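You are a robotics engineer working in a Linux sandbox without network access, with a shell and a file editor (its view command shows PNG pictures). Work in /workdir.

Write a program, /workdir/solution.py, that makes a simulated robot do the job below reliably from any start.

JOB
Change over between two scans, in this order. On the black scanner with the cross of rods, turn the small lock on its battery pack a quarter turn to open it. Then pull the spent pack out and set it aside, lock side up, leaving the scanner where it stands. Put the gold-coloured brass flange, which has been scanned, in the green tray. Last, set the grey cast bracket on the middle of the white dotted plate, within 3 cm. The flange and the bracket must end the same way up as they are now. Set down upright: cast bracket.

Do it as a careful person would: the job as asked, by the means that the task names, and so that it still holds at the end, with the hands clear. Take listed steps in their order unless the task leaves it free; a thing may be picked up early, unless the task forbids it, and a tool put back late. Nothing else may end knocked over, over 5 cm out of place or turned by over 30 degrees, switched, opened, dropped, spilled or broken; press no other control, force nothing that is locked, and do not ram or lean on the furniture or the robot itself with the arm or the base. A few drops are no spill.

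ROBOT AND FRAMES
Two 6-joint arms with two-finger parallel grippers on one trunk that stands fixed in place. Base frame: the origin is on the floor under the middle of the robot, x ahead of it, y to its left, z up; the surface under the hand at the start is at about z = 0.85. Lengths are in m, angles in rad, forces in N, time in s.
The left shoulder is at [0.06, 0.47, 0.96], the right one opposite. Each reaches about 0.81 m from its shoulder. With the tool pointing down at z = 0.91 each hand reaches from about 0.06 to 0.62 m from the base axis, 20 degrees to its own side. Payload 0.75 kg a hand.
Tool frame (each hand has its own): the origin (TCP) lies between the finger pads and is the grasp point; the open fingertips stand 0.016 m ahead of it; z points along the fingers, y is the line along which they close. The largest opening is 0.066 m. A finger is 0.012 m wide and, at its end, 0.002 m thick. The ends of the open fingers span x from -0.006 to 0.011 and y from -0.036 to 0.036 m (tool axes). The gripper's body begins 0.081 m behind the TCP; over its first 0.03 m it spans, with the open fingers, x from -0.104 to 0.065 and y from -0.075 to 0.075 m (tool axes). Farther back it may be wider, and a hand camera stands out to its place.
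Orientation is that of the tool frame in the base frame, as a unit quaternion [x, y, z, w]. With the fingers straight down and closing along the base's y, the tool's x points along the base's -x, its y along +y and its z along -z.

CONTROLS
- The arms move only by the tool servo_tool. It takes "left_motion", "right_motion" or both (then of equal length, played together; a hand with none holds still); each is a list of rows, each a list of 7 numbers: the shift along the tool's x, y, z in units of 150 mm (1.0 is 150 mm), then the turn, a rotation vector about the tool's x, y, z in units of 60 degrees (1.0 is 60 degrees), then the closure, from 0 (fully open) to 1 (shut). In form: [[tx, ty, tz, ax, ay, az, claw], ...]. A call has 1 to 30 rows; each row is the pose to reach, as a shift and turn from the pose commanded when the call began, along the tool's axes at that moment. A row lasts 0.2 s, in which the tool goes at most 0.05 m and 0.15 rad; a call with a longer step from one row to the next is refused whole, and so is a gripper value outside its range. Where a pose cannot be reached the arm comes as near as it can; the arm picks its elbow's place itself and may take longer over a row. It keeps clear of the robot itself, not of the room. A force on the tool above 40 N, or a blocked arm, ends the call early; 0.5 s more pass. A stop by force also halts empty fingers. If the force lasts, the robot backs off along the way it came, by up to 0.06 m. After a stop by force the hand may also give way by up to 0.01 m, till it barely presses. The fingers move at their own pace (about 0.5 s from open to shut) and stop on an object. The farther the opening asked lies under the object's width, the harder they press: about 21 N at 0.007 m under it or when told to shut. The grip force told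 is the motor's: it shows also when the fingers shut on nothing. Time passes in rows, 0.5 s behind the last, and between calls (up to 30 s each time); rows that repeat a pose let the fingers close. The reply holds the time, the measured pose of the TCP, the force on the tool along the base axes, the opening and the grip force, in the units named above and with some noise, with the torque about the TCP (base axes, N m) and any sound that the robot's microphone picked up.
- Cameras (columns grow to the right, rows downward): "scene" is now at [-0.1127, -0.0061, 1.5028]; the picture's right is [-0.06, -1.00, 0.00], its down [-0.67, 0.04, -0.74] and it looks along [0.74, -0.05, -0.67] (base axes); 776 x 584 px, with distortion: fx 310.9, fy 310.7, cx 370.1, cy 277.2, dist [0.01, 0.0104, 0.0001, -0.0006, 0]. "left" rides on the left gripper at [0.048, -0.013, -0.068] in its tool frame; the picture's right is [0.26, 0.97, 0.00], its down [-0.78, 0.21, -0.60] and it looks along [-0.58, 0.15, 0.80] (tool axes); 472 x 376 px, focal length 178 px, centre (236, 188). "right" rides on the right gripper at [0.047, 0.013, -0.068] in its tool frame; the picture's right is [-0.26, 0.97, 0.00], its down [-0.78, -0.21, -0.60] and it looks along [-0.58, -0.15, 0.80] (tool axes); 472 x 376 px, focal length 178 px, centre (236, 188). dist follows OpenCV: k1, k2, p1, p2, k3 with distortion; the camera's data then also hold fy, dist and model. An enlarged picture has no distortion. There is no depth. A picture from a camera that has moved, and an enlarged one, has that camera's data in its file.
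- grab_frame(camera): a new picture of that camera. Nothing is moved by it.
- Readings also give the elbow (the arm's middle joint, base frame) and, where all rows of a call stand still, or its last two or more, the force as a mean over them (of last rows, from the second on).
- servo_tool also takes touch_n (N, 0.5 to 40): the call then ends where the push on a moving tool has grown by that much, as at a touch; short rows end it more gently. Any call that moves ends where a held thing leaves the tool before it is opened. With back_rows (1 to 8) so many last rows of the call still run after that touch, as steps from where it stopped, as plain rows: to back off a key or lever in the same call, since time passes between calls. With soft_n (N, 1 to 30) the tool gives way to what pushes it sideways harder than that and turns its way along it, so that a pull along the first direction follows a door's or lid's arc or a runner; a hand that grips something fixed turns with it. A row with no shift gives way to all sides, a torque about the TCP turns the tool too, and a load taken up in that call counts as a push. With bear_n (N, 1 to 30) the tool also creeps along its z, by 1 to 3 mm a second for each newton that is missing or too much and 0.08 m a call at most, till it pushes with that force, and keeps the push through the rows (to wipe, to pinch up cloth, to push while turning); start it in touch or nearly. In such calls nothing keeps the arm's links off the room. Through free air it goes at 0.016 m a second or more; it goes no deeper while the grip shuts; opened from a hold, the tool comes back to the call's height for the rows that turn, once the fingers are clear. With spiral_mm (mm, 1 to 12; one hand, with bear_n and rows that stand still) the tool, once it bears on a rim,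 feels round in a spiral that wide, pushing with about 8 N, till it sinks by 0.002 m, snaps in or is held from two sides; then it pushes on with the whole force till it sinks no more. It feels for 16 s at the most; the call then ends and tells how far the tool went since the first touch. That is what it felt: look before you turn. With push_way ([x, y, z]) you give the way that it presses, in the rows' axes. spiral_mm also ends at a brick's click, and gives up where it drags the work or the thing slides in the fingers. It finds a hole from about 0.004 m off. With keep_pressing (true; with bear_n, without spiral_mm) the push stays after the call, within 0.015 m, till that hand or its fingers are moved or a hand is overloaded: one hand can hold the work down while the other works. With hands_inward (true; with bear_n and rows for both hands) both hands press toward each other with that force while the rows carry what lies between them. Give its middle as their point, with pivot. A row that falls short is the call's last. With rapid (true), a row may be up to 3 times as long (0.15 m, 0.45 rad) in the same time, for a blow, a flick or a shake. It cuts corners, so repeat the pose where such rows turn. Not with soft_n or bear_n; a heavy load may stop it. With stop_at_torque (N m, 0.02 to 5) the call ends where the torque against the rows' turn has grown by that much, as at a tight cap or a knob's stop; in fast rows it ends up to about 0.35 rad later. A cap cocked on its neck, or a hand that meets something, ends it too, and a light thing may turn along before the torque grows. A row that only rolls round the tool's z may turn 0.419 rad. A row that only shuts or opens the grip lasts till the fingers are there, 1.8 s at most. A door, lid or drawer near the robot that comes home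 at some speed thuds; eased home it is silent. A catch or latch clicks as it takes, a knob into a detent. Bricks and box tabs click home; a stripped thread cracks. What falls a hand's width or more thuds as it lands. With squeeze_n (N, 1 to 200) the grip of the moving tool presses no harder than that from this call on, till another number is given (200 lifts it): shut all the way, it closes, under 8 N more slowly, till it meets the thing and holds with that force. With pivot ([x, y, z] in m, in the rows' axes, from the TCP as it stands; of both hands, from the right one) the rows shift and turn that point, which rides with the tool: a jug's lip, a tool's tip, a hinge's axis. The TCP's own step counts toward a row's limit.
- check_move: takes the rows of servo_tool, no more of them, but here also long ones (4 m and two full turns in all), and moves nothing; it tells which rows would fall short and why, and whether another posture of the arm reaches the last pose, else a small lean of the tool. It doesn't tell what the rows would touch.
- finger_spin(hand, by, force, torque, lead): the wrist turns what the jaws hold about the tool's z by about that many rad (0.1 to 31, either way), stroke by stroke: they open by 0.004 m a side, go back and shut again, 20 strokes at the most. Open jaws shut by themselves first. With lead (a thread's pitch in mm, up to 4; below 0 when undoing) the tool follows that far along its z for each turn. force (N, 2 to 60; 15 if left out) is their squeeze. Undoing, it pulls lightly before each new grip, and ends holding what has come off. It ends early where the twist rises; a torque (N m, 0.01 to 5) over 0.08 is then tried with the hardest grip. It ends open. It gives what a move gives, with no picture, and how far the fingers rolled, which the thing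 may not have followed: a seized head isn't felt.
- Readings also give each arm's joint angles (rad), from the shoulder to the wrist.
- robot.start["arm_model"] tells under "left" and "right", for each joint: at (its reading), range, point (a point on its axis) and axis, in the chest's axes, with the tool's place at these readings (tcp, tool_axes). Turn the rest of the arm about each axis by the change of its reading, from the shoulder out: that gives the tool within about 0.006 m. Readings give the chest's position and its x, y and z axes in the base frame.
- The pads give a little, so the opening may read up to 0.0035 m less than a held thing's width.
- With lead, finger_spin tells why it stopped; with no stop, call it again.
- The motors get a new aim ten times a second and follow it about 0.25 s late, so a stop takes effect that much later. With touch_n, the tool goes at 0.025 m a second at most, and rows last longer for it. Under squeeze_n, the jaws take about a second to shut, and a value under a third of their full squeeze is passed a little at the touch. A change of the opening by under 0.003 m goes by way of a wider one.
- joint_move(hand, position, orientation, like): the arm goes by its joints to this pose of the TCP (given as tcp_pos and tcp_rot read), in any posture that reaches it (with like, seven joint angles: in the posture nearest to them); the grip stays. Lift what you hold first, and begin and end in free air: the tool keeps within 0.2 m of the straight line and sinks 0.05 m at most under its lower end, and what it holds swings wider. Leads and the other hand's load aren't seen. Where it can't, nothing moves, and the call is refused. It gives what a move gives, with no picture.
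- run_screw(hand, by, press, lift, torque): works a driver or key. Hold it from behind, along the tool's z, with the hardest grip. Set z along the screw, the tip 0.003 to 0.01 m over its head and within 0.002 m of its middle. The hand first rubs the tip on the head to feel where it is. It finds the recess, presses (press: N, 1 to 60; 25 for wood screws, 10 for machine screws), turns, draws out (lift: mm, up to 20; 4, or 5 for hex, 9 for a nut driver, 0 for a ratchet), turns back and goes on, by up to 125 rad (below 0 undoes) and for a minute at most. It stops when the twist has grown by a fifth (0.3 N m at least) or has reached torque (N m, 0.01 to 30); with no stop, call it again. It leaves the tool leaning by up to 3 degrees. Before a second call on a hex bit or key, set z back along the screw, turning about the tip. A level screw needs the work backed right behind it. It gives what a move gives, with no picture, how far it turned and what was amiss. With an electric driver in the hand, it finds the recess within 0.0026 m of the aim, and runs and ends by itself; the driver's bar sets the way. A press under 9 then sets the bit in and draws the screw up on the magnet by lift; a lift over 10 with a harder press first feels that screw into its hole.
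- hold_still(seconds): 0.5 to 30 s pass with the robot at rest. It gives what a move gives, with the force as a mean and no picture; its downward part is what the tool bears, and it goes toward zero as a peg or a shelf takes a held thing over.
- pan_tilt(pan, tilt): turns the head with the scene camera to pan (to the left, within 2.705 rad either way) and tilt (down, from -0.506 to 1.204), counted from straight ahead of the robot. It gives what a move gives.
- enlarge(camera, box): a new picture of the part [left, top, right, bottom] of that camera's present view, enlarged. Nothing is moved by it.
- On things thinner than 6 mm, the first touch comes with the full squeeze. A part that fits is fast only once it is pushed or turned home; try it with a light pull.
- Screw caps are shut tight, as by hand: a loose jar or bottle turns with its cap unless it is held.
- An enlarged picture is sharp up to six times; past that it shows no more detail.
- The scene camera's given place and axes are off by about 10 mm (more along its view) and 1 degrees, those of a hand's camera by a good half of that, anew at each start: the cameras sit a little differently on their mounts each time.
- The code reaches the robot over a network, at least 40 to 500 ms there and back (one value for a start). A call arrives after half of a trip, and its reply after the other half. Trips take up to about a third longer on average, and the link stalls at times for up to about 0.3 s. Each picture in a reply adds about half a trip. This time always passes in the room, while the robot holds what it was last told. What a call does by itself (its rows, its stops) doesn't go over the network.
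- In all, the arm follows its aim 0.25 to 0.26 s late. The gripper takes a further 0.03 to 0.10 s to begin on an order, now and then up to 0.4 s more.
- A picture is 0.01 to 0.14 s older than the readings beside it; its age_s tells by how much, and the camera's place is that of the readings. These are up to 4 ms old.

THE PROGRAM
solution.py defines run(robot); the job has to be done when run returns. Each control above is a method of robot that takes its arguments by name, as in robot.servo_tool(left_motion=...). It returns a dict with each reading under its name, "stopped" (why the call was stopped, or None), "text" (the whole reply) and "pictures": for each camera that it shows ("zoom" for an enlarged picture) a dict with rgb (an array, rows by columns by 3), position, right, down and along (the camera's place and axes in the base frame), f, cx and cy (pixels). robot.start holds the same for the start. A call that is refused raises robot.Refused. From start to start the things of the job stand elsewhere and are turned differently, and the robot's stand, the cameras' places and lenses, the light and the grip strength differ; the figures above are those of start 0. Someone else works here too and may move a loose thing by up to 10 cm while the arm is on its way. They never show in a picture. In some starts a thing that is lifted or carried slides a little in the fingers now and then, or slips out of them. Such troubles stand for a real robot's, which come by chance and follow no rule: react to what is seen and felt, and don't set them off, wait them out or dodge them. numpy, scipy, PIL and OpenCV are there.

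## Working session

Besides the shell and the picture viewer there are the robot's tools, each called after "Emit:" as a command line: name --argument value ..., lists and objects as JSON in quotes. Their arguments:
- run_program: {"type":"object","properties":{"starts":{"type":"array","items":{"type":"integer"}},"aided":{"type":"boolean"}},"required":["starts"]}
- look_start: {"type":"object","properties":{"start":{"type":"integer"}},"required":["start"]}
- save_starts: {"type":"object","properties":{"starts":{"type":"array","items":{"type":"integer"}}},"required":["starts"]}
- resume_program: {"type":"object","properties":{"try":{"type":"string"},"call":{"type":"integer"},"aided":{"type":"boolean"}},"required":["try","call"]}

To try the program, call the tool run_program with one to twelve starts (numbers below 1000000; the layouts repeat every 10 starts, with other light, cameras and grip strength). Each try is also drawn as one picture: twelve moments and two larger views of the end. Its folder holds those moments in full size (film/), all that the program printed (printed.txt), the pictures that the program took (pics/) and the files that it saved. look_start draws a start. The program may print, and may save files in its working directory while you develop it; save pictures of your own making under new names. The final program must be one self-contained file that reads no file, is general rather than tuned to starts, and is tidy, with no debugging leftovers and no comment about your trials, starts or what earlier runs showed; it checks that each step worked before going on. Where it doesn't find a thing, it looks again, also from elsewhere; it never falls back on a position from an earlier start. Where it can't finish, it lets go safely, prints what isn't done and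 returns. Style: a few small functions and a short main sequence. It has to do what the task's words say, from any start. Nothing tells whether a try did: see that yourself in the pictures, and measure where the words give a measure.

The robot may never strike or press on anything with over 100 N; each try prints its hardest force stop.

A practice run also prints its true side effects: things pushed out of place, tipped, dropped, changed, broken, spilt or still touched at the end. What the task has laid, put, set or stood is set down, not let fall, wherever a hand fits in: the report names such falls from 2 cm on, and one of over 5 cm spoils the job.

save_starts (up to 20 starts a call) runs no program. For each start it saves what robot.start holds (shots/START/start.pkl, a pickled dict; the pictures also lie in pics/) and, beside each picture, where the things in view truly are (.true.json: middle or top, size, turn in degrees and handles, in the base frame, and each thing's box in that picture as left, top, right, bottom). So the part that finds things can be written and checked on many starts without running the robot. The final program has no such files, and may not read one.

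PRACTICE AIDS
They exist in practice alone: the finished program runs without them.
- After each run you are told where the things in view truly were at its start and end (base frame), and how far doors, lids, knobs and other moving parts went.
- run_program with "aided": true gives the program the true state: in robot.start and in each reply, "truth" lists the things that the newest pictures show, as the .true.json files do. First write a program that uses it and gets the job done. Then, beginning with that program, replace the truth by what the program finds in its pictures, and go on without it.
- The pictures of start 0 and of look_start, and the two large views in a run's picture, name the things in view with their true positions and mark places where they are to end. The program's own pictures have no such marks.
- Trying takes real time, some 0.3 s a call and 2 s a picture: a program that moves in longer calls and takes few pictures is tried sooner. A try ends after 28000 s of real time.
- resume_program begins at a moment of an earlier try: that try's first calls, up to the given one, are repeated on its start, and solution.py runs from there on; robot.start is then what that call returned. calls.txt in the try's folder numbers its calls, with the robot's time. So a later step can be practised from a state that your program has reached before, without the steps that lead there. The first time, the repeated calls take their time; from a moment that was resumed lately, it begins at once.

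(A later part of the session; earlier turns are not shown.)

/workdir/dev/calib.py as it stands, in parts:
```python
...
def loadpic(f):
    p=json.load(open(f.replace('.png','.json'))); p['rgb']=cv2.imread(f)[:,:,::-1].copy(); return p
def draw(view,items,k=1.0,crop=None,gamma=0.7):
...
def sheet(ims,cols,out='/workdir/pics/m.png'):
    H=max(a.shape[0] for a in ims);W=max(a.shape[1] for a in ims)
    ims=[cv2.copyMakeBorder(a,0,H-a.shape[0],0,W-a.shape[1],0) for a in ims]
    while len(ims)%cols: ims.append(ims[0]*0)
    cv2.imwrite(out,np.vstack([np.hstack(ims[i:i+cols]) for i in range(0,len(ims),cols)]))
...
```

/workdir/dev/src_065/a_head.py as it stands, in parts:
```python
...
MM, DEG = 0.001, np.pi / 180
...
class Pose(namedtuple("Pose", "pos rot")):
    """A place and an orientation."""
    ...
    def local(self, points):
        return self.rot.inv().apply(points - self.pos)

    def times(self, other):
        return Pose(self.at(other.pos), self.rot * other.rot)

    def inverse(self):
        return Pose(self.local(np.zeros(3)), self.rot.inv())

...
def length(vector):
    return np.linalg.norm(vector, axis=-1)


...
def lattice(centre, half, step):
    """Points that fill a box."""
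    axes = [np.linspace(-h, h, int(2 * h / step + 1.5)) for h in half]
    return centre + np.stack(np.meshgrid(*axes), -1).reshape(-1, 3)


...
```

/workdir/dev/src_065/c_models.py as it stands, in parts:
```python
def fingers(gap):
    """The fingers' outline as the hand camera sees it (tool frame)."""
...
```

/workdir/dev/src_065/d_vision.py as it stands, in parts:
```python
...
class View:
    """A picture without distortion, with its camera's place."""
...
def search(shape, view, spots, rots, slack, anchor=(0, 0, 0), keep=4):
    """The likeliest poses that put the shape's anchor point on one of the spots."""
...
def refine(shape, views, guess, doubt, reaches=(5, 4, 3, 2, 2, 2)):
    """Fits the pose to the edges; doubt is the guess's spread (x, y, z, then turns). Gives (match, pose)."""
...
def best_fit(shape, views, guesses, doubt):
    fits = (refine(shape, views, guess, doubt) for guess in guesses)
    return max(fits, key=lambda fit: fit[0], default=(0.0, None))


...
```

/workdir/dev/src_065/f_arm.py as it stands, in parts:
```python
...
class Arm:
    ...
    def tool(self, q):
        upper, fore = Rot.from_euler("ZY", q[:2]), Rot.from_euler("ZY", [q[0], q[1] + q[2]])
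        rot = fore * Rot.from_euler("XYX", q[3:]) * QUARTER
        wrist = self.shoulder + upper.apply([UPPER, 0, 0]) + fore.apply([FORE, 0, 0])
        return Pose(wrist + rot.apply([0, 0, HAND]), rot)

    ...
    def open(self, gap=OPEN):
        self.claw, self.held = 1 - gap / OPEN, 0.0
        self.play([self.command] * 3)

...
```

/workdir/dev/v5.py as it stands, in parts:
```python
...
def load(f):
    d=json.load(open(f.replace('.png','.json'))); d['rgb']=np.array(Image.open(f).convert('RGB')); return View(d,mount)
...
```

```bash
cd /workdir && cp dev/final_065.py solution.py; cut -c1-170 runs/066_start445/log.txt; ls runs/066_start445
```

```text
===== getting ready 0.0 0.0
fingers left 0.54
mount left [5.3 9.8 8.2] [ 0.2  1.1 -1. ]
fingers right 0.8
mount right [ 0.5 -0.9 -6. ] [-0.1 -0.3 -0.3]
===== opening the lock 24.4 34.5
  head scanner 0.85 [622.4 200.5 989.2] 101.4 tilt 0.42
    -> d01
plan pinch 3.11 [32.0, -15.43, 1] [35.51, 44.46, 39.24]
  head scanner 0.84 [622.6 200.6 989. ] 101.4 tilt 0.42
    -> d02
  hand scanner 0.69 [611.1 204.  992.6] 104.04 lean [-1.7  0.8  0. ] off [-14.2   2.7   5.5]
    -> d03
  head mount [-0.3 -0.2 -0. ]
plan pinch 2.64 [30.0, -16.06, 1] [37.48, 43.92, 40.01]
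  settle [-1.8 -0.2 -2.1] [-0.   0.3  0.1]
  hand scanner 0.67 [609.1 202.1 994.2] 103.74 lean [-2.1  0.7  0. ] off [-1.4 -0.6  0.9]
    -> d04
  wing 0.49 0.41
    -> d05
  settle [-1.1  0.4 -0.9] [-0.2 -0.3 -0. ]
  settle [1.5 0.2 7.8] [-0.7 -1.6 -0.4]
   down t 84.3 pos [ 603.6  200.  1021.5] F [4.9, -3.9, 6.3] gap 17.3 0.0
  settle [ 0.6 -1.1 -1.4] [-0.1 -0.1 -0.3]
   deeper t 88.0 pos [ 602.7  198.7 1012.3] F [-3.0, 2.3, 4.8] gap 10.2 0.3
   turned t 89.6 pos [ 604.3  198.9 1014.1] F [4.1, -1.3, 8.1] gap 0.0 24.4
  hand scanner 0.67 [608.9 202.3 993.9] 103.75 lean [-2.1  0.8  0. ] off [-0.2  0.2 -0.4]
    -> d06
  wing 0.51 10.21
    -> d07
  head scanner 0.73 [617.8 202.6 987.1] 101.57 tilt 0.11
    -> d08
plan pinch 2.8 [32.0, -15.61, 1] [35.53, 44.21, 39.14]
  head scanner 0.73 [619.4 203.  986. ] 101.5 tilt 0.18
    -> d09
  hand scanner 0.68 [609.6 204.4 993.8] 103.81 lean [-1.9  0.6  0. ] off [-9.5 -1.6  6.4]
    -> d10
  head mount [-0.3 -0.2 -0.1]
plan pinch 2.6 [30.0, -16.07, 1] [37.46, 43.97, 40.06]
  settle [-0.6  1.   0. ] [-0.2 -0.2  0.3]
  hand scanner 0.68 [609.2 202.3 993.8] 103.66 lean [-2.   0.7  0. ] off [-0.1 -1.   0.1]
    -> d11
  wing 0.53 9.89
    -> d12
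  settle [0.2 0.1 1.8] [-0.2 -0.4  0.3]
  settle [ 2.4 -0.5  3.9] [-0.7 -1.3 -0. ]
   down t 128.4 pos [ 604.9  199.6 1017.6] F [6.2, -4.3, 5.8] gap 16.6 0.1
  settle [-0.5  1.9 -0.1] [ 0.1 -0.1  0. ]
   deeper t 132.0 pos [ 602.   202.  1013.6] F [-4.2, 2.8, 1.3] gap 9.2 0.0
   turned t 133.6 pos [ 601.6  202.2 1011.8] F [-2.6, 1.4, 2.1] gap 0.0 24.6
  hand scanner 0.66 [609.1 201.9 994.1] 104.0 lean [-2.1  0.7  0. ] off [-0.1 -0.3  0.1]
    -> d13
  wing 0.51 1.23
    -> d14
  head scanner 0.84 [618.4 203.2 986.6] 101.73 tilt 0.14
    -> d15
plan pinch 2.8 [32.0, -15.57, 1] [35.54, 44.19, 39.1]
  head scanner 0.72 [619.2 203.4 986.1] 101.72 tilt 0.17
    -> d16
  hand scanner 0.68 [610.  204.1 993.7] 104.02 lean [-1.9  0.7  0. ] off [-8.9 -2.4  6.4]
    -> d17
  head mount [-0.3 -0.2 -0.1]
plan pinch 2.61 [30.0, -16.09, 1] [37.48, 43.9, 40.0]
  settle [ 0.9  0.7 -1.7] [0.2 0.4 0. ]
  hand scanner 0.68 [609. 202. 994.] 103.93 lean [-2.1  0.7  0. ] off [-0.6 -0.9  0.4]
    -> d18
  wing 0.48 0.4
    -> d19
  settle [ 1.  -0.3 -0.2] [0.1 0.4 0.5]
  settle [-0.6  1.   1.5] [-0.   0.1  0.1]
   down t 171.4 pos [ 601.4  200.8 1015.2] F [-16.5, 9.1, -3.6] gap 16.9 0.0
  settle [-0.4 -0.6 -0.9] [ 0.2  0.1 -0. ]
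   deeper t 174.5 pos [ 601.6  199.2 1012.8] F [-17.2, 9.0, -3.3] gap 10.0 0.0
   turned t 176.1 pos [ 602.1  198.6 1012.9] F [-9.9, 5.5, -0.1] gap 0.0 25.6
  hand scanner 0.67 [609.1 202.1 994.2] 103.88 lean [-2.1  0.8  0. ] off [ 0.1  0.  -0. ]
    -> d20
  wing 0.5 0.73
    -> d21
  head scanner 0.75 [618.5 203.2 986.7] 101.7 tilt 0.15
    -> d22
plan pinch 2.8 [32.0, -15.57, 1] [35.54, 44.2, 39.11]
  head scanner 0.78 [619.3 203.4 986. ] 101.69 tilt 0.16
    -> d23
  hand scanner 0.68 [610.1 204.3 993.5] 104.08 lean [-1.9  0.8  0. ] off [-9.2 -2.3  6.1]
    -> d24
  head mount [-0.3 -0.2 -0.1]
plan pinch 2.6 [30.0, -16.08, 1] [37.48, 43.89, 39.99]
  settle [1.1 2.9 0.7] [-0.4 -0.   0.5]
  hand scanner 0.64 [609.3 202.3 993.7] 103.87 lean [-2.1  0.7  0. ] off [-0.2 -0.8  0.3]
    -> d25
  wing 0.47 0.35
    -> d26
  settle [-0.2 -0.6  1.2] [-0.6 -0.7 -0.2]
  settle [1.8 0.4 3.2] [-0.8 -1.4  0. ]
   down t 215.4 pos [ 604.1  200.3 1016.6] F [6.9, -4.1, 5.4] gap 17.3 0.1
  settle [-0.9  1.4 -1.6] [0.3 0.1 0.1]
   deeper t 219.2 pos [ 601.4  201.3 1011.8] F [-15.9, 9.5, -2.5] gap 10.2 0.2
   turned t 220.7 pos [ 601.5  201.3 1009.3] F [-18.9, 11.7, -5.7] gap 0.0 24.4
  hand scanner 0.67 [609.3 201.6 994.1] 104.25 lean [-2.1  0.8  0. ] off [ 0.  -0.6  0.1]
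    -> d27
  wing 0.48 0.74
    -> d28
  head scanner 0.72 [617.6 202.3 987.1] 102.13 tilt 0.09
    -> d29
plan pinch 2.8 [32.0, -15.63, 1] [35.57, 44.0, 38.97]
  head scanner 0.72 [619.3 202.8 985.9] 102.05 tilt 0.17
    -> d30
  hand scanner 0.68 [610.2 203.6 993.7] 104.35 lean [-1.8  0.7  0. ] off [-8.8 -2.3  6.2]
    -> d31
  head mount [-0.3 -0.2 -0.1]
plan pinch 2.62 [30.0, -16.12, 1] [37.51, 43.79, 39.91]
  settle [1.5 0.6 1.3] [0.4 0.9 0.4]
  hand scanner 0.67 [609.4 201.6 994.2] 104.31 lean [-2.1  0.6  0. ] off [-0.4 -0.9  0.7]
    -> d32
  wing 0.46 0.5
    -> d33
  settle [-0.1 -0.4 -1.2] [-0.1 -0.2 -0.1]
  settle [ 1.2 -0.2  2.1] [-0.2 -0.3 -0.1]
   down t 257.1 pos [ 603.6  199.  1016. ] F [-19.8, 10.3, -5.6] gap 17.1 0.1
  settle [ 2.  -0.   0.9] [-0.  -0.2  0.1]
   deeper t 260.6 pos [ 604.4  199.2 1014.8] F [9.0, -4.9, 5.8] gap 10.0 0.0
   turned t 262.2 pos [ 604.5  199.3 1014.5] F [-4.7, 2.9, 0.9] gap 0.0 25.4
  hand scanner 0.68 [609.6 201.6 994. ] 104.3 lean [-2.1  0.7  0. ] off [ 0.2 -0.1 -0.3]
    -> d34
  wing 0.47 0.84
    -> d35
Traceback (most recent call last):
  File "solution.py", line 1184, in run
    see_through(cell, step)
    ~~~~~~~~~~~^^^^^^^^^^^^
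  File "solution.py", line 1170, in see_through
    return step(cell)
  File "solution.py", line 1017, in open_lock
    raise Failed("the lock doesn't open")
<run_path>.Failed: the lock doesn't open

calls.txt
d01_head_scanner.jpg
d02_head_scanner.jpg
d03_hand_scanner.jpg
d04_hand_scanner.jpg
d05_wing.jpg
d06_hand_scanner.jpg
d07_wing.jpg
d08_head_scanner.jpg
d09_head_scanner.jpg
d10_hand_scanner.jpg
d11_hand_scanner.jpg
d12_wing.jpg
d13_hand_scanner.jpg
d14_wing.jpg
d15_head_scanner.jpg
d16_head_scanner.jpg
d17_hand_scanner.jpg
d18_hand_scanner.jpg
d19_wing.jpg
d20_hand_scanner.jpg
d21_wing.jpg
d22_head_scanner.jpg
d23_head_scanner.jpg
d24_hand_scanner.jpg
d25_hand_scanner.jpg
d26_wing.jpg
d27_hand_scanner.jpg
d28_wing.jpg
d29_head_scanner.jpg
d30_head_scanner.jpg
d31_hand_scanner.jpg
d32_hand_scanner.jpg
d33_wing.jpg
d34_hand_scanner.jpg
d35_wing.jpg
film
film.png
log.txt
pics
printed.txt
solution.py
```

```bash
cd /workdir && grep -h "^fingers\|^mount" runs/0[3-6]*/log.txt | paste - - | awk '{print}' | sort -k3,3n | awk 'NR<=25 || NR%25==0'; grep -h "^fingers" runs/0[3-6]*/log.txt | wc -l; sed -n 172,192p src/f_arm.py; grep -n "def fingers" -A22 src/*.py | cut -d- -f3- 
```

```text
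fingers left 0.54	mount left [5.3 9.8 8.2] [ 0.2  1.1 -1. ]
fingers left 0.6	mount left [ 1.4 -8.  -6.3] [-0.2 -1.1  1.1]
fingers left 0.63	mount left [-1.8 -6.3  5.9] [-0.5 -0.4  0.1]
fingers left 0.64	mount left [ 2.1 -2.8 -7.1] [-0.6  0.2  0.2]
fingers left 0.64	mount left [-5.1  2.4 14.7] [-0.3  0.1  0.2]
fingers right 0.65	mount right [ 1.1 -3.3 -3.3] [-0.3  0.8 -0.9]
fingers left 0.66	mount left [-0.9  1.3  3.1] [-0.  0.  0.]
fingers right 0.66	mount right [ 3.5 -1.4 -3.9] [-0.2 -0.5  0.8]
fingers right 0.66	mount right [-3.2 -6.9 -5.3] [-0.2  1.5 -1.2]
fingers right 0.66	mount right [10.2 -1.5  1.8] [ 0.   0.8 -0.8]
fingers right 0.67	mount right [-2.6  2.7  3.1] [-0.   0.1 -0.1]
fingers left 0.68	mount left [ 2.7 -2.1  9.1] [-0.2 -0.4 -0.7]
fingers left 0.68	mount left [-1.1  4.   9.7] [0.  0.1 0.6]
fingers right 0.68	mount right [-1.1  4.2  5.9] [-0.3 -0.3 -0.4]
fingers right 0.68	mount right [6.4 1.9 8.2] [ 0.3  0.  -0.1]
fingers right 0.68	mount right [7.2 0.  5.8] [-0.3 -0.6  0.5]
fingers left 0.69	mount left [-1.3 -6.6 -5.3] [ 0.1 -0.3  0.2]
fingers left 0.69	mount left [-3.8  3.1  1.2] [-0.1 -0.4 -0.1]
fingers left 0.69	mount left [-3.8 -0.6  8. ] [0.3 0.6 0.3]
fingers left 0.7	mount left [ -4.7  -0.5 -11.9] [-0.3 -0.2 -0.1]
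fingers left 0.7	mount left [ 0.6  5.9 -8.2] [-0.   0.6 -0.3]
fingers left 0.7	mount left [ 0.7  1.8 -0.8] [-0.  -0.6 -0.3]
fingers left 0.7	mount left [-0.8  1.1 14.3] [-0.5 -0.6 -0. ]
fingers left 0.7	mount left [-2.3 -0.1  1.8] [ 0.  -0.1 -0.7]
fingers left 0.7	mount left [-4.  -0.7 -8.9] [-0.3 -0.2  0.5]
fingers left 0.73	mount left [-2.7  0.6 -5.1] [-0.7 -0.1  0.4]
fingers left 0.75	mount left [  0.1  -1.5 -11.2] [-0.   0.2  0. ]
fingers right 0.76	mount right [-2.4  2.9 -1.4] [ 0.3 -0.2  0.4]
fingers right 0.79	mount right [ 0.3 -0.9  8.7] [-0.2 -0.2 -0. ]
fingers right 0.8	mount right [ 0.5 -0.9 -6. ] [-0.1 -0.3 -0.3]
fingers left 0.85	mount left [-0.2  3.   0.6] [ 0.9 -0.1 -0. ]
176
    def closer(self, whole, point, focal):
        return enlarged(self.robot, self.side, whole, point, focal, self.mount)

    def calibrate(self):
        """Finds how the hand camera sits on its mount, from where it shows the fingers."""
        shape, heading = fingers(self.gap), self.joints(self.pose)[0]
        for tilt in (60, 20, 85):
            self.move(self.stand(heading, 0.3, tilt * DEG))
            whole = self.picture()
            guesses = search(shape, whole, lattice(self.pose.pos, [0.015] * 3, 1.5 * MM), [self.pose.rot], 3)
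            views = [whole, self.closer(whole, self.pose.pos, 320)]
            match, seen = best_fit(shape, views, guesses, [6 * MM] * 3 + [0.6 * DEG] * 3)
            log("fingers", self.side, match)
            if match > 0.42:
                self.mount = whole.camera.inverse().times(self.pose).times(seen.inverse()).times(whole.camera)
                log("mount", self.side, self.mount.pos / MM, self.mount.rot.as_rotvec() / DEG)
                return
        raise Failed(f"the {self.side} hand camera doesn't show the fingers")

    def as_seen(self, pose):
        """A pose as the hand camera shows it: the hand leans a little from how it is read."""
src/c_models.py:3:def fingers(gap):
    """The fingers' outline as the hand camera sees it (tool frame)."""
    lines = ([(7.3, 0, 16), (-2.4, 0, 16), (-15.5, 3.6, -20)],
             [(13.3, 15.4, -14), (7.3, 2.3, 16)],
             [(-0.4, 2.3, -6), (-9.1, 4.8, -30)])
    marks = [([(x, side * (gap / 2 / MM + y), z) for x, y, z in line][::-side], np.array([0.6, 0, -0.8]))
             for side in (1, -1) for line in lines]
    return Shape(marks=marks, spacing=1.5)


def octagon(half_x, half_y, z):
    """A closed section of the pack, anticlockwise."""
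    right = np.array([(half_x - 4, -half_y), (half_x, 4 - half_y), (half_x, half_y - 4), (half_x - 4, half_y)])
    return np.c_[np.vstack([right, -right, right[0]]) + [0, 11], np.full(9, z)]


def stripe(start, end, across):
    """The two long edges of a light stripe on an upright face."""
    normal = np.cross(end - start, across)
    return [([start, end], normal / length(normal)), ([end + across, start + across], normal / length(normal))]


# Scanner and pack: origin on the pack's top under the lock, y toward the letter A and away from the rods.
```

```bash
cd /workdir && cat src/d_vision.py; P=runs/066_start445/pics; ls $P | head -14; python3 dev/stack.py 2 1.4 $P/009_left.png $P/010_zoom.png $P/014_right.png $P/015_zoom.png
```

```text
# ---------------------------------------------------------------- pictures

class View:
    """A picture without distortion, with its camera's place."""

    def __init__(self, picture, mount=None):
        self.rgb, self.f = picture["rgb"], picture["f"]
        self.centre = np.array([picture["cx"], picture["cy"]]) - 0.5
        self.size = np.array(self.rgb.shape[1::-1])
        axes = np.array([picture["right"], picture["down"], picture["along"]])
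        self.camera = Pose(np.array(picture["position"]), Rot.from_matrix(axes.T))
        if mount:
            self.camera = self.camera.times(mount)
        self.grey = np.sqrt(self.rgb.mean(2, dtype=np.float32) / 255)
        self.slope = [ndimage.gaussian_filter(self.grey, 1.0, order=order) for order in ((0, 1), (1, 0))]

    def project(self, points):
        local = (points - self.camera.pos) @ self.camera.rot.as_matrix()
        return local[..., :2] / local[..., 2:].clip(1e-3) * self.f + self.centre

    def on_level(self, point, z):
        """Where the line of sight through the point meets a level plane."""
        sight = point - self.camera.pos
        return point + sight * (z - point[2]) / sight[2]

    def inside(self, pixels):
        return ((pixels > 2) & (pixels < self.size - 3)).all(-1)

    def outline(self, shape, pose):
        """The shape's visible edge points, their pixels and the unit vectors across the edges."""
        index = shape.seen_from(pose.local(self.camera.pos))
        pixels = self.project(pose.at(shape.points[index]))
        way = self.project(pose.at(shape.points[index] + 1e-4 * shape.ways[index])) - pixels
        return index, pixels, way[:, ::-1] * [1, -1] / (length(way)[:, None] + 1e-9)

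    def edge_maps(self, slack):
        """For 16 directions, signed and unsigned: how well an edge shows within slack pixels."""
        gx, gy = self.slope
        size = np.hypot(gx, gy) + 1e-6
        kernel = np.ones((2 * slack + 1,) * 2, np.uint8)
        maps = [cv2.dilate(size / (size + 0.008) * ((gx * np.cos(a) + gy * np.sin(a)) / size).clip(0) ** 8, kernel)
                for a in np.arange(16, dtype=np.float32) * np.pi / 8]
        return np.array(maps + [np.maximum(maps[k], maps[k - 8]) for k in range(16)])

    def nearest_edges(self, pixels, across, marked, reach):
        """How far across each model edge the picture's edge lies, and how clear it is (0 to 1)."""
        steps = np.arange(-reach - 1, reach + 1.01, 0.5)
        where = (pixels[:, None] + steps[:, None] * across[:, None]).T[::-1]
        gx, gy = (ndimage.map_coordinates(g, where, order=1).T for g in self.slope)
        rise = gx * across[:, :1] + gy * across[:, 1:]
        rise = np.where(marked[:, None], rise, abs(rise))
        rise *= rise ** 2 / (gx ** 2 + gy ** 2 + 1e-12)
        left, mid, right = rise[:, :-4], rise[:, 2:-2], rise[:, 4:]
        clear = np.where((mid >= rise[:, 1:-3]) & (mid >= rise[:, 3:-1]), mid.clip(0), 0)
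        clear /= clear + np.where(marked, 0.02, 0.008)[:, None]
        best = np.arange(len(pixels)), (clear * np.exp(-0.5 * (steps[2:-2] / reach) ** 2)).argmax(1)
        between = (right - left) / (2 * (2 * mid - left - right).clip(1e-6))
        return steps[2:-2][best[1]] + between[best].clip(-0.5, 0.5), clear[best]


def search(shape, view, spots, rots, slack, anchor=(0, 0, 0), keep=4):
    """The likeliest poses that put the shape's anchor point on one of the spots."""
    if not len(spots):
        return []
    maps, found = view.edge_maps(slack), []
    width = 0.2 * length(spots[0] - view.camera.pos)  # within a tile this wide the shape looks much the same
    tiles = np.unique(np.floor(spots[:, :2] / width), axis=0, return_inverse=True)[1].ravel()
    for tile, rot in itertools.product(set(tiles), rots):
        places = spots[tiles == tile] - rot.apply(anchor)
        index, _, across = view.outline(shape, Pose(places.mean(0), rot))
        layer = np.round(bearing(across.T) * 8 / np.pi).astype(int) % 16 + 16 * ~shape.marked[index]
        for every, kept in ((len(index) // 40 + 1, 30), (1, 1)):
            pixels = view.project(places[:, None] + rot.apply(shape.points)[index[::every]])
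            u, v = np.round(pixels).clip(0, view.size - 1).astype(int).transpose(2, 0, 1)
            scores = (maps[layer[::every], v, u] * view.inside(pixels)).sum(1) / max(len(index), 1)
            places = places[np.argsort(-scores)[:kept]]
        found.append((scores.max(), Pose(places[0], rot)))
    best = []
    for _, pose in sorted(found, key=lambda item: -item[0]):
        if all(length(pose.pos - p.pos) > 0.008 or pose.angle_to(p) > 0.3 for p in best):
            best.append(pose)
        if len(best) == keep:
            break
    return best


def refine(shape, views, guess, doubt, reaches=(5, 4, 3, 2, 2, 2)):
    """Fits the pose to the edges; doubt is the guess's spread (x, y, z, then turns). Gives (match, pose)."""
    def moved(x):
        return Pose(guess.pos + x[:3] * doubt[:3], Rot.from_rotvec(x[3:] * doubt[3:]) * guess.rot)

    doubt, x, match = np.array(doubt), np.zeros(6), 0.0
    for reach in reaches:
        poses, rows = [moved(x + step) for step in np.vstack([np.zeros(6), 0.01 * np.eye(6)])], []
        for view in views:
            index, pixels, across = view.outline(shape, poses[0])
            use = view.inside(pixels)
            if use.any():
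                index, pixels, across = index[use], pixels[use], across[use]
                rates = [((view.project(p.at(shape.points[index])) - pixels) * across).sum(1) / 0.01 for p in poses[1:]]
                rows.append(np.column_stack([*rates, *view.nearest_edges(pixels, across, shape.marked[index], reach)]))
        if sum(map(len, rows)) < 8:
            return 0.0, guess
        rates, off, clear = np.split(np.vstack(rows), [6, 7], axis=1)
        step = np.zeros((6, 1))
        for scale in (reach, reach / 2, reach / 3):
            weighted = rates * clear ** 2 / (1 + ((off - rates @ step) / scale) ** 2)
            step = np.linalg.solve(weighted.T @ rates + 2 * np.eye(6), weighted.T @ off - 2 * x[:, None])
        x += step.ravel()
        match = np.mean(clear * np.exp(-0.5 * ((off - rates @ step) / 1.2) ** 2))
    return match, moved(x)


def best_fit(shape, views, guesses, doubt):
    fits = (refine(shape, views, guess, doubt) for guess in guesses)
    return max(fits, key=lambda fit: fit[0], default=(0.0, None))


def enlarged(robot, camera, whole, point, focal, mount):
    """A closer picture round the point, with about this focal length."""
    half = whole.size / np.clip(focal / whole.f, 1.05, 6) / 2
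    middle = np.clip(whole.project(point), half, whole.size - half)
    reply = robot.enlarge(camera=camera, box=[int(v) for v in (*(middle - half), *(middle + half))])
    return View(reply["pictures"]["zoom"], mount)
000_left.json
000_left.png
000_right.json
000_right.png
000_scene.json
000_scene.png
009_left.json
009_left.png
010_zoom.json
010_zoom.png
014_right.json
014_right.png
015_zoom.json
015_zoom.png
```

```bash
cd /workdir && cat src/a_head.py | head -90; cat dev/fing3.py; cat runs/066_start445/pics/009_left.json; cat runs/066_start445/pics/010_zoom.json
```

```text
"""Change-over between two scans: unlock and remove the scanner's battery pack,
put the brass flange in the green tray, set the cast bracket on the dotted plate.

Things are found by fitting edge models to pictures: roughly with the head camera,
then exactly with a hand camera that is first calibrated on its own fingers.
"""
import contextlib
import itertools
from collections import namedtuple

import cv2
import numpy as np
from scipy import ndimage
from scipy.spatial import ConvexHull
from scipy.spatial.transform import Rotation as Rot

MM, DEG = 0.001, np.pi / 180
UP = np.array([0.0, 0.0, 1.0])
BENCH = 0.85


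class Failed(Exception):
    """A step that cannot be finished."""


class Hitch(Failed):
    """A slip or a hold-up, after which the step can be begun again."""


class Pose(namedtuple("Pose", "pos rot")):
    """A place and an orientation."""

    def at(self, points):
        return self.pos + self.rot.apply(points)

    def local(self, points):
        return self.rot.inv().apply(points - self.pos)

    def times(self, other):
        return Pose(self.at(other.pos), self.rot * other.rot)

    def inverse(self):
        return Pose(self.local(np.zeros(3)), self.rot.inv())

    def shifted(self, by):
        return Pose(self.pos + by, self.rot)

    def swung(self, rot, about):
        return Pose(about + rot.apply(self.pos - about), rot * self.rot)

    def angle_to(self, other):
        return (self.rot * other.rot.inv()).magnitude()

    @property
    def yaw(self):
        return bearing(self.rot.apply([1, 0, 0]))

    @property
    def axis(self):
        return self.rot.apply(UP)

    @property
    def fallen(self):
        return self.axis[2] < 0.5


def turn(angle):
    return Rot.from_rotvec(angle * UP)


def wrap(angle):
    return (angle + np.pi) % (2 * np.pi) - np.pi


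def length(vector):
    return np.linalg.norm(vector, axis=-1)


def apart(a, b):
    """The distance between two points as seen from above."""
    return length((a - b)[:2])


def bearing(vector):
    return np.arctan2(vector[1], vector[0])


def lattice(centre, half, step):
    """Points that fill a box."""
    axes = [np.linspace(-h, h, int(2 * h / step + 1.5)) for h in half]
from calib import *
def make(q,gap):
    t1x,t2x,ty,ex,ey,oy0,ox,oy,w0x,w0y,w1x,w1y=q; marks=[]
    for s in (1,-1):
        for line in ([(t1x,ty,16),(t2x,ty,16),(ex,ey,-20)],[(ox,oy,-14),(t1x,oy0,16)],[(w0x,w0y,-6),(w1x,w1y,-30)]):
            pts=[(x,s*(gap*500+y),z) for x,y,z in line]
            marks.append((pts[::s*SG],np.array([0.6,0,-0.8])))
    return Shape(marks=marks,spacing=1.5)
SG=int(sys.argv[1])
q0=[7,-2.8,0.6,-14.2,3,2,13.3,13.9,-0.9,2.6,-9.2,4.9]
groups=[]
for s in (31,36,39):
    d=pickle.load(open(f'../runs/009_start{s}/data.pkl','rb'))
    for k in (0,2):
        vs=[]
        for D in d[k:k+2]:
            P=Pose(D['p'],Rot.from_quat(D['R']))
            for kind in ('wide','zoom'):
                V=View(D[kind]); V.camera=Pose(P.local(V.camera.pos),P.rot.inv()*V.camera.rot); vs.append((V,round(D['gap'],3)))
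        groups.append(vs)
for s in range(20):
    if s==17: continue
    S=pickle.load(open(f'../shots/{s}/start.pkl','rb'))
    for side in ('left','right'):
        P=Pose(np.array(S[side+'_tcp_pos']),Rot.from_quat(S[side+'_tcp_rot'])); V=View(S['pictures'][side]); V.camera=Pose(P.local(V.camera.pos),P.rot.inv()*V.camera.rot)
        groups.append([(V,0.066)])
g=np.arange(-14,14.1,1.5)*MM; spots=np.array(list(itertools.product(g,g,g))); sh=make(q0,0.066)
doubt=[6*MM]*3+[0.6*DEG]*3; G=[];M=[]
for vs in groups:
    c=search(sh,vs[0][0],spots,[Rot.identity()],3,keep=3)
    m,p=max((refine(sh,[vs[0][0]],p,doubt) for p in c),key=lambda t:t[0]); M.append(m)
    if m>0.3 or len(vs)>1: G.append((vs,p))
print(np.round(M,2))
q,P,E=joint(make,q0,[1.5]*12,G[:6],doubt); print(q.round(2))
for p in P: print(p.pos*1000,p.rot.as_rotvec()/DEG)
sh=make(q,0.066); R=[refine(sh,[vs[0][0]],p,doubt) for vs,p in G[6:]]
A=np.array([np.r_[p.pos*1000,p.rot.as_rotvec()/DEG] for m,p in R if m>0.35]); print(len(A),A.mean(0),A.std(0))
sheet([draw(vs[k][0],[(make(q,vs[k][1]),p)],0.8) for (vs,_),p in zip(G[:6],P) for k in (0,3)],4)
{"position": [0.1667, 0.2836, 1.1223], "right": [0.7531, 0.6317, -0.1838], "down": [0.0789, 0.1906, 0.9785], "along": [0.6532, -0.7513, 0.0938], "f": 178.3, "cx": 236.0, "cy": 188.0, "age_s": 0.088}{"position": [0.1667, 0.2836, 1.1222], "right": [0.753, 0.6318, -0.1838], "down": [0.0789, 0.1906, 0.9785], "along": [0.6533, -0.7513, 0.0936], "f": 319.3, "cx": 236.9, "cy": 193.4, "age_s": 0.077}
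```

View /workdir/pics/m.png

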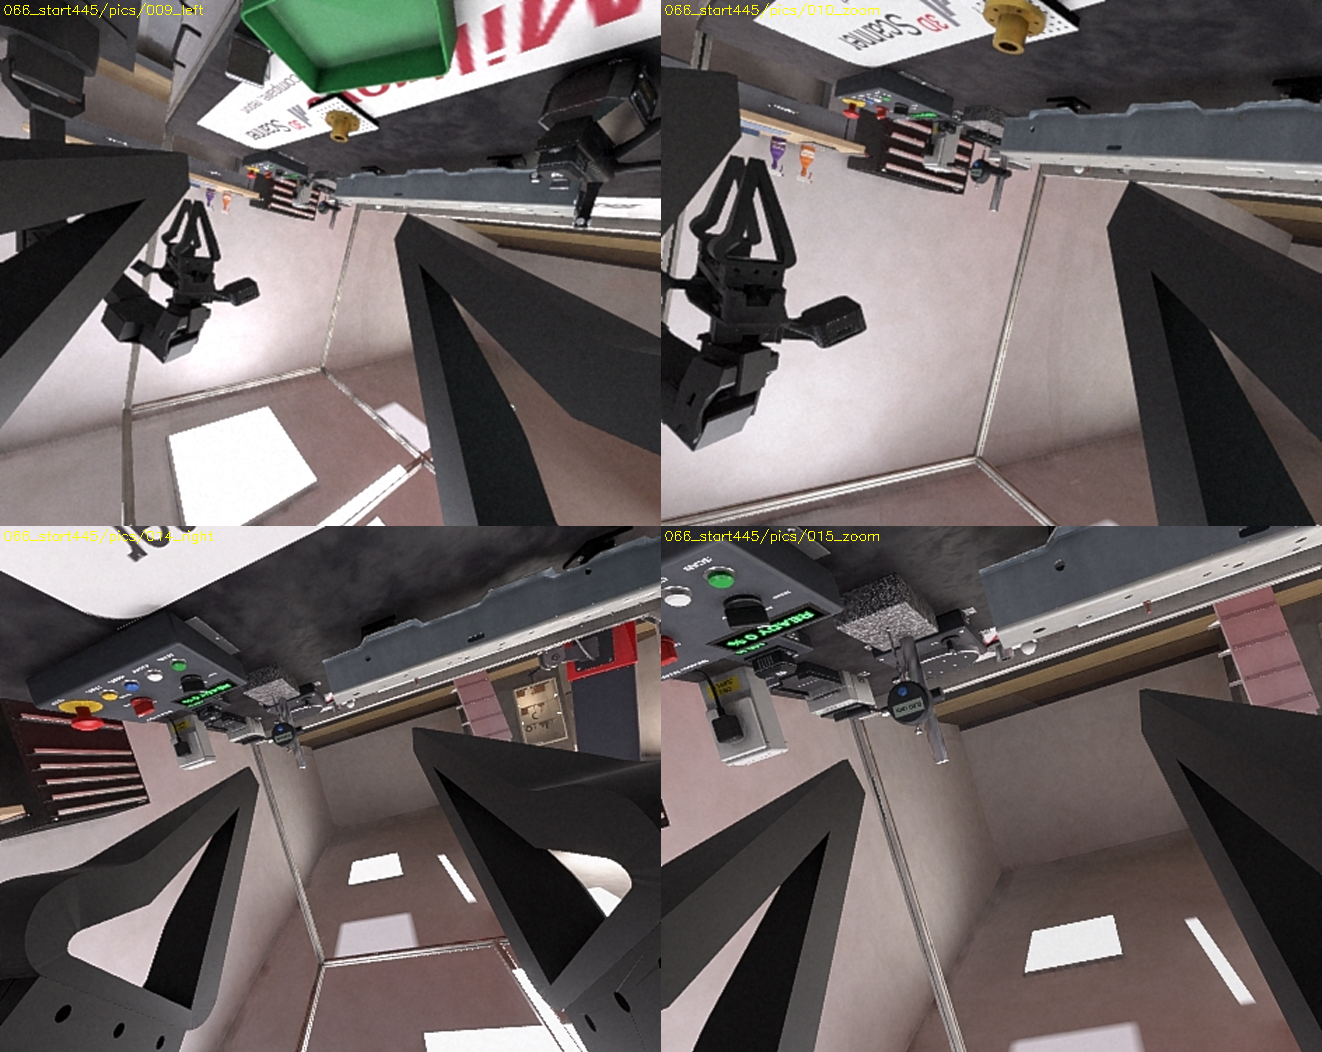

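Emit:
save_starts --starts '[445]'

```text
shots/445: start.pkl, pics/000_scene.true.json, pics/000_right.true.json, pics/000_left.true.json
```

```bash
cd /workdir && cat dev/off.py | head -40; cat dev/calib.py; cat src/b_shape.py
```

```text
# offline planning harness
import glob, pickle, time
src = open('src/a_head.py').read() + "\ndef _r(x): return round(float(x),1) if isinstance(x,(float,np.floating)) else [_r(y) for y in x] if isinstance(x,(list,tuple)) else x\ndef log(*a): print(*map(_r,a))\ndef dump(*a): pass\ndef state(*a): pass\ndef finish(): pass\nnp.set_printoptions(precision=1, suppress=True, linewidth=200)\n" + ''.join(open(f).read() for f in sorted(glob.glob('src/[b-y]_*.py')))
exec(src)
class R: start = pickle.load(open('shots/0/start.pkl','rb'))
LAY = {
0: ((.692,.276,-94),(.54,-.09),(.395,.114,167),(.376,-.219,174)),
1: ((.604,.372,-6),(.54,-.09),(.383,.128,9),(.33,-.141,-63)),
2: ((.614,.343,78),(.54,-.19),(.418,.056,5),(.365,-.224,61)),
3: ((.586,.345,49),(.54,-.09),(.503,.097,-177),(.374,-.142,-66)),
4: ((.589,.229,33),(.54,-.19),(.366,-.058,-97),(.356,-.239,-91)),
5: ((.617,.201,102),(.54,-.19),(.375,.005,-107),(.333,-.206,116)),
6: ((.669,.354,90),(.59,-.14),(.622,.075,143),(.448,-.246,148)),
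7: ((.712,.226,95),(.54,-.29),(.525,-.045,-34),(.339,-.253,84)),
8: ((.576,.33,43),(.54,-.19),(.564,.017,-116),(.33,-.32,12)),
9: ((.622,.292,79),(.54,-.09),(.414,.144,41),(.425,-.195,-2))}
def mkcell(n):
    s,p,t,b = LAY[n]
    c = Cell(R)
    c.places = {SCANNER: Pose(np.array([s[0],s[1],BENCH+.137]),turn(s[2]*DEG)), PLATE: Pose(np.array([*p,BENCH]),turn(0)), FLANGE: Pose(np.array([*p,BENCH+.016]),turn(0)),
      TRAY: Pose(np.array([*t[:2],BENCH]),turn(t[2]*DEG)), BRACKET: Pose(np.array([*b[:2],BENCH]),turn(b[2]*DEG))}
    return c
def topview(c, pts=(), hands=()):
    S=520; im=np.full((int(.62*S),int(1.15*S),3),255,np.uint8)
    P=lambda p:(int((0.62-p[1])*S),int((0.85-p[0])*S))
    for pose,boxes in c.room():
        for b in boxes:
            if b[2][1]==BENCH: continue
            q=[P(pose.at([x,y,0])) for x,y in ((b[0][0],b[1][0]),(b[0][1],b[1][0]),(b[0][1],b[1][1]),(b[0][0],b[1][1]))]
            cv2.polylines(im,[np.array(q)],True,(0,0,0),1)
    for p,col in pts: cv2.circle(im,P(p),2,col,-1)
    for h in hands:
        for p in h.at(HAND_POINTS): cv2.circle(im,P(p),0,(255,0,0),-1)
        cv2.circle(im,P(h.pos),4,(255,0,255),-1)
    cv2.rectangle(im,(0,0),im.shape[1::-1],(0,0,0))
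    return im
def sheet(ims,cols=3):
    while len(ims)%cols: ims.append(np.zeros_like(ims[0]))
    cv2.imwrite('pics/m.png',np.vstack([np.hstack(ims[i:i+cols]) for i in range(0,len(ims),cols)]))
import sys,pickle,glob,json
exec(''.join(open('/workdir/src/'+f).read() for f in ('a_head.py','b_shape.py','c_models.py','d_vision.py')))
np.set_printoptions(precision=4, suppress=True, linewidth=160)
def loadpic(f):
    p=json.load(open(f.replace('.png','.json'))); p['rgb']=cv2.imread(f)[:,:,::-1].copy(); return p
def draw(view,items,k=1.0,crop=None,gamma=0.7):
    a=(255*(view.rgb[:,:,::-1]/255.)**gamma).astype(np.uint8); o=np.zeros(2)
    if crop is not None:
        c,h=crop; o=np.clip(np.round(c-h),0,view.size-2*h).astype(int); a=a[o[1]:o[1]+2*h,o[0]:o[0]+2*h]
    a=cv2.resize(a,None,fx=k,fy=k,interpolation=cv2.INTER_CUBIC if k>=1 else cv2.INTER_AREA)
    for (sh,pose),col in zip(items,itertools.cycle([(0,0,255),(0,255,0),(255,0,255),(255,255,0),(0,255,255)])):
        i,px,ac=view.outline(sh,pose)
        for u in px:
            u=(u-o+0.5)*k-0.5
            if abs(u).max()<1e4: cv2.circle(a,(int(u[0]*16),int(u[1]*16)),12,col,-1,cv2.LINE_AA,4)
    return a
def sheet(ims,cols,out='/workdir/pics/m.png'):
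    H=max(a.shape[0] for a in ims);W=max(a.shape[1] for a in ims)
    ims=[cv2.copyMakeBorder(a,0,H-a.shape[0],0,W-a.shape[1],0) for a in ims]
    while len(ims)%cols: ims.append(ims[0]*0)
    cv2.imwrite(out,np.vstack([np.hstack(ims[i:i+cols]) for i in range(0,len(ims),cols)]))
def joint(make,q0,qs,groups,doubt,reaches=(4,3,3,2,2,2),x0=None):
    """groups: (list of (view,arg), pose0). make(q,arg)->Shape"""
    q0=np.array(q0,float); qs=np.array(qs,float); n=len(q0); G=len(groups); doubt=np.array(doubt); x=np.zeros(n+6*G)
    if x0 is not None: x[n:]=np.ravel(x0)
    def mv(p,e): return Pose(p.pos+e[:3]*doubt[:3],Rot.from_rotvec(e[3:]*doubt[3:])*p.rot)
    for reach in reaches:
        J=[];O=[];C=[]; q=q0+x[:n]*qs; cache={}
        for g,(vs,p0) in enumerate(groups):
            e=x[n+6*g:n+6*g+6]; P=mv(p0,e)
            for v,arg in vs:
                if arg not in cache:
                    sh=make(q,arg); D=[]
                    from scipy.spatial import cKDTree
                    for k in range(n):
                        s2=make(q+1e-3*np.eye(n)[k],arg); j=cKDTree(s2.points).query(sh.points)[1]; d=(s2.points[j]-sh.points); d[length(d)>2e-5]=0; D.append(d/1e-3*qs[k])
                    cache[arg]=sh,D
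                sh,D=cache[arg]
                i,px,ac=v.outline(sh,P); u=v.inside(px); i,px,ac=i[u],px[u],ac[u]
                if not len(i): continue
                o,c=v.nearest_edges(px,ac,sh.marked[i],reach); j=np.zeros((len(i),len(x)))
                for k in range(n): j[:,k]=((v.project(P.at(sh.points[i]+1e-3*D[k][i]))-px)*ac).sum(1)/1e-3
                for k in range(6): j[:,n+6*g+k]=((v.project(mv(p0,e+0.01*np.eye(6)[k]).at(sh.points[i]))-px)*ac).sum(1)/0.01
                J.append(j);O.append(o);C.append(c)
        J=np.vstack(J);O=np.concatenate(O);C=np.concatenate(C); s=np.zeros(len(x))
        for sc in (reach,reach/2,reach/3):
            w=C**2/(1+((O-J@s)/sc)**2); s=np.linalg.solve((J.T*w)@J+2*np.eye(len(x)),(J.T*w)@O-2*x)
        x+=s
    print('match',np.mean(C*np.exp(-0.5*((O-J@s)/1.2)**2)),'med',np.median(abs(O-J@s)))
    E=x[n:].reshape(-1,6)
    return q0+x[:n]*qs,[mv(p0,e) for (_,p0),e in zip(groups,E)],E

# ---------------------------------------------------------------- edge models (in mm)

class Shape:
    """Points along the edges of convex solids and of flat marks (bright on their left)."""

    def __init__(self, solids=(), marks=(), spacing=3.0):
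        edges, self.hulls = [], []
        for corners in solids:
            hull = ConvexHull(corners)
            self.hulls.append(hull.equations * [1, 1, 1, MM])
            for face, others in enumerate(hull.neighbors):
                for k, other in enumerate(others):
                    n1, n2 = hull.equations[[face, other], :3]
                    if other > face and n1 @ n2 < 0.9999:
                        edges.append((*hull.points[np.delete(hull.simplices[face], k)], n1, n2, False))
        for line, normal in marks:
            line = np.array(line, float)
            edges += [(a, b, normal, normal, True) for a, b in zip(line, line[1:])]
        samples = []
        for a, b, *rest in edges:
            count = max(1, int(length(b - a) / spacing + 0.37))
            way = (b - a) / length(b - a)
            samples += [((a + (b - a) * (k + 0.5) / count) * MM, way, *rest) for k in range(count)]
        self.points, self.ways, self.n1, self.n2, self.marked = map(np.array, zip(*samples))

    def seen_from(self, eye):
        """Indices of the points that show as an edge from this place (own frame)."""
        sight = eye - self.points
        sight /= length(sight)[:, None]
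        f1, f2 = (self.n1 * sight).sum(1), (self.n2 * sight).sum(1)
        crease = (self.n1 * self.n2).sum(1) < 0.8
        seen = np.where(self.marked, f1 > 0.25, (f1 * f2 < 0) | (crease & (f1 > 0)))
        start = self.points + 2 * MM * sight
        for planes in self.hulls:
            rate = sight @ planes[:, :3].T + 1e-12
            reach = -(start @ planes[:, :3].T + planes[:, 3] + 0.2 * MM) / rate
            seen &= np.where(rate < 0, reach, 0).max(1).clip(0) > np.where(rate > 0, reach, 9).min(1)
        return np.flatnonzero(seen)


def box(xs, ys, zs):
    return np.array(list(itertools.product(xs, ys, zs)), float)


def ring(centre, radius, normal=UP, count=12):
    """A closed polygon, anticlockwise about the normal."""
    u = np.cross(normal, [0.6, 0.48, 0.64])
    angles = np.linspace(0, 2 * np.pi, count + 1)[:, None]
    return centre + radius * (np.cos(angles) * u + np.sin(angles) * np.cross(normal, u)) / length(u)


def disc(start, end, radius, count=24):
    axis = np.subtract(end, start) / length(np.subtract(end, start))
    return np.vstack([ring(centre, radius, axis, count)[1:] for centre in (start, end)])


def hole(centre, radius, count=8, face=UP):
    return ring(centre, radius, face, count)[::-1], face
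```

```bash
cd /workdir && cat > dev/cal2.py <<'E'
import sys; sys.path.insert(0,'/workdir/dev')
from calib import *
def nominal(s,side):
    S=pickle.load(open(f'/workdir/shots/{s}/start.pkl','rb'))
    P=Pose(np.array(S[side+'_tcp_pos']),Rot.from_quat(S[side+'_tcp_rot'])); V=View(S['pictures'][side])
    return P.inverse().times(V.camera), V, S
if __name__=='__main__':
    for s in (0,1,2,445):
        for side in ('left','right'):
            c,V,S=nominal(s,side); print(s,side,c.pos*1000,c.rot.as_rotvec()/DEG,V.f,V.centre,S[side+'_finger_gap'])
    c,V0,S=nominal(445,'left')
    w=View(loadpic('/workdir/runs/066_start445/pics/009_left.png')); z=View(loadpic('/workdir/runs/066_start445/pics/010_zoom.png'))
    w.camera=z.camera=V0.camera=c
    sh=fingers(0.066); ims=[]
    for half,doubt in ((0.015,[6*MM]*3+[0.6*DEG]*3),(0.024,[6*MM]*3+[0.6*DEG]*3),(0.024,[6*MM]*3+[1.5*DEG]*3)):
        g=search(sh,w,lattice(np.zeros(3),[half]*3,1.5*MM),[Rot.identity()],3)
        print([p.pos*1000 for p in g])
        m,p=best_fit(sh,[w,z],g,doubt); print(m,p.pos*1000,p.rot.as_rotvec()/DEG)
        for k in range(3):
            m,p=refine(sh,[w,z],p,doubt); print('  again',m,p.pos*1000,p.rot.as_rotvec()/DEG) if 1 else 0
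            if k==0: pass
        m,p0=best_fit(sh,[w,z],g,doubt)
        ims+=[draw(w,[(sh,p0),(sh,p)],1.4),draw(z,[(sh,p0),(sh,p)],1.4)]
    sheet(ims[:4],2)
E
python3 dev/cal2.py
```

```text
0 left [ 47.2276 -12.3638 -68.2143] [-31.2099 -24.0371  72.4428] 178.3 [235.5 187.5] 0.066
0 right [ 47.412   12.5    -68.5168] [-25.7855 -33.3816 100.8715] 178.3 [235.5 187.5] 0.066
1 left [ 47.5257 -12.6573 -67.9505] [-31.2364 -23.9078  72.3723] 178.3 [235.5 187.5] 0.0659
1 right [ 47.6843  12.8108 -68.3461] [-25.7529 -33.415  100.8066] 178.3 [235.5 187.5] 0.0659
2 left [ 47.4586 -12.656  -67.9168] [-31.1773 -24.1305  72.4217] 178.3 [235.5 187.5] 0.0659
2 right [ 47.3849  13.1081 -68.5509] [-25.6304 -33.5192 100.7968] 178.3 [235.5 187.5] 0.0659
445 left [ 47.6669 -12.6826 -68.1183] [-30.9836 -23.948   72.4087] 178.3 [235.5 187.5] 0.066
445 right [ 47.1869  12.4443 -68.6194] [-25.4879 -33.4115 100.7247] 178.3 [235.5 187.5] 0.066
[array([ 13.5, -13.5,  -7.5]), array([ 1.5,  0. , 15. ])]
0.7980069124416189 [ 13.4844 -13.5317 -10.8659] [0.0266 0.3499 0.5115]
  again 0.7985185778325202 [ 13.4902 -13.5166 -10.8697] [0.056  0.3954 0.5369]
  again 0.7986114259717187 [ 13.4908 -13.5137 -10.8672] [0.06   0.4016 0.5411]
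  again 0.7986523970254993 [ 13.4912 -13.5137 -10.8668] [0.0603 0.4035 0.5408]
[array([ 13.5, -13.5, -10.5]), array([ 10.5, -18. ,   1.5]), array([ 1.5,  0. , 15. ]), array([ -6. ,  -1.5, -16.5])]
0.7981328504724243 [ 13.4847 -13.5322 -10.8675] [0.0266 0.3507 0.5107]
  again 0.7985187197650365 [ 13.4902 -13.5166 -10.8697] [0.056  0.3955 0.5369]
  again 0.7986114609306117 [ 13.4908 -13.5137 -10.8672] [0.06   0.4016 0.5411]
  again 0.7986524018056523 [ 13.4912 -13.5137 -10.8668] [0.0603 0.4035 0.5408]
[array([ 13.5, -13.5, -10.5]), array([ 10.5, -18. ,   1.5]), array([ 1.5,  0. , 15. ]), array([ -6. ,  -1.5, -16.5])]
0.7984647473934054 [ 13.4896 -13.5175 -10.8684] [0.0551 0.3929 0.5349]
  again 0.7986521937147545 [ 13.4912 -13.5138 -10.8668] [0.0602 0.4035 0.5407]
  again 0.7986528816832796 [ 13.4912 -13.5137 -10.8668] [0.0604 0.4038 0.5408]
  again 0.7986529023436219 [ 13.4912 -13.5137 -10.8668] [0.0604 0.4038 0.5408]
```

```bash
cd /workdir && grep -n "mount" src/f_arm.py src/e_things.py src/h_steps.py | cut -c1-170; cat > dev/cal3.py <<'E'
import sys,os,time; sys.path.insert(0,'/workdir/dev')
from cal2 import *
from multiprocessing import Pool
NOM={s:nominal(0,s)[0] for s in ('left','right')}
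sh=fingers(0.066)
def job(a):
    d,side=a
    fs=sorted(f for f in glob.glob(d+f'/pics/0*_{side}.png') if not os.path.basename(f).startswith('000'))
    for f in fs[:1]:
        n=int(os.path.basename(f)[:3]); zf=d+f'/pics/{n+1:03d}_zoom.png'
        if not os.path.exists(zf) or n>22: return None
        w=View(loadpic(f)); z=View(loadpic(zf)); tool=w.camera.times(NOM[side].inverse()); out=[]
        for half in (0.015,0.03):
            t=time.process_time()
            g=search(sh,w,lattice(tool.pos,[half]*3,1.5*MM),[tool.rot],3)
            fits=sorted((refine(sh,[w,z],p,[6*MM]*3+[0.6*DEG]*3) for p in g),key=lambda f:-f[0])
            m,p=fits[0]; other=max([k for k,q in fits if length(q.pos-p.pos)>0.003],default=0)
            out.append((m,tool.local(p.pos)*1000,other,time.process_time()-t))
        return d,side,out
ds=sorted(d for d in glob.glob('/workdir/runs/0[4-6]*_start*') if os.path.exists(d+'/pics'))
seen={}
for d in ds: seen[d.split('start')[1]]=d
with Pool(6) as P: R=[r for r in P.map(job,[(d,s) for d in seen.values() for s in ('left','right')]) if r]
print(len(R))
for d,s,(a,b) in R:
    if length(a[1]-b[1])>0.5 or b[0]<0.64: print(d[14:],s,'%.2f'%a[0],a[1].round(1),'%.2f'%b[0],b[1].round(1),'other %.2f'%b[2])
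B=np.array([b[1] for _,_,(a,b) in R]); print('std',B.std(0),'max',abs(B).max(0),'mean',B.mean(0))
print('min match',np.percentile([b[0] for _,_,(a,b) in R],[0,1,5,50]),'max other',np.percentile([b[2] for _,_,(a,b) in R],[50,95,99,100]),'time',np.mean([b[3] for _,_,(a,b) in R]))
E
nproc; OMP_NUM_THREADS=1 timeout 550 python3 dev/cal3.py
```

```text
src/f_arm.py:29:        self.mount, self.lean = None, turn(0)
src/f_arm.py:170:        return View(self.robot.grab_frame(camera=self.side)["pictures"][self.side], self.mount)
src/f_arm.py:173:        return enlarged(self.robot, self.side, whole, point, focal, self.mount)
src/f_arm.py:176:        """Finds how the hand camera sits on its mount, from where it shows the fingers."""
src/f_arm.py:186:                self.mount = whole.camera.inverse().times(self.pose).times(seen.inverse()).times(whole.camera)
src/f_arm.py:187:                log("mount", self.side, self.mount.pos / MM, self.mount.rot.as_rotvec() / DEG)
src/e_things.py:66:    def __init__(self, robot, camera, distance, mount=ORIGIN):
src/e_things.py:67:        self.robot, self.camera, self.distance, self.mount, self.whole = robot, camera, distance, mount, None
src/e_things.py:77:        return enlarged(self.robot, self.camera, self.whole, point, detail * self.distance, self.mount)
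src/e_things.py:121:        camera = self.whole.camera.times(self.mount)
src/e_things.py:123:        self.mount = Pose(self.mount.pos, self.mount.rot * Rot.from_rotvec(np.cross(seen, exact)))
src/e_things.py:124:        log("  head mount", self.mount.rot.as_rotvec() / DEG)
src/h_steps.py:32:                yield Lookout(self.robot, arm.side, 0.37, arm.mount).refresh(), [arm.stand(heading, out + 0.08).pos[:2]]
2
174
047_start209 left 0.63 [-11.7   6.    5.6] 0.63 [-11.7   6.    5.6] other 0.60
049_start320 left 0.73 [-2.2 11.8  0.6] 0.60 [-0.8  9.  -4. ] other 0.56
066_start445 left 0.54 [10.1 -9.2 -1.1] 0.80 [ 12.9 -13.1 -11.1] other 0.54
std [4.7415 3.8851 5.8634] max [13.6786 13.3473 14.3171] mean [ 0.7642  0.2337 -0.6744]
min match [0.5969 0.6389 0.6848 0.7468] max other [0.5872 0.6589 0.6719 0.6764] time 0.5506030458103449
```

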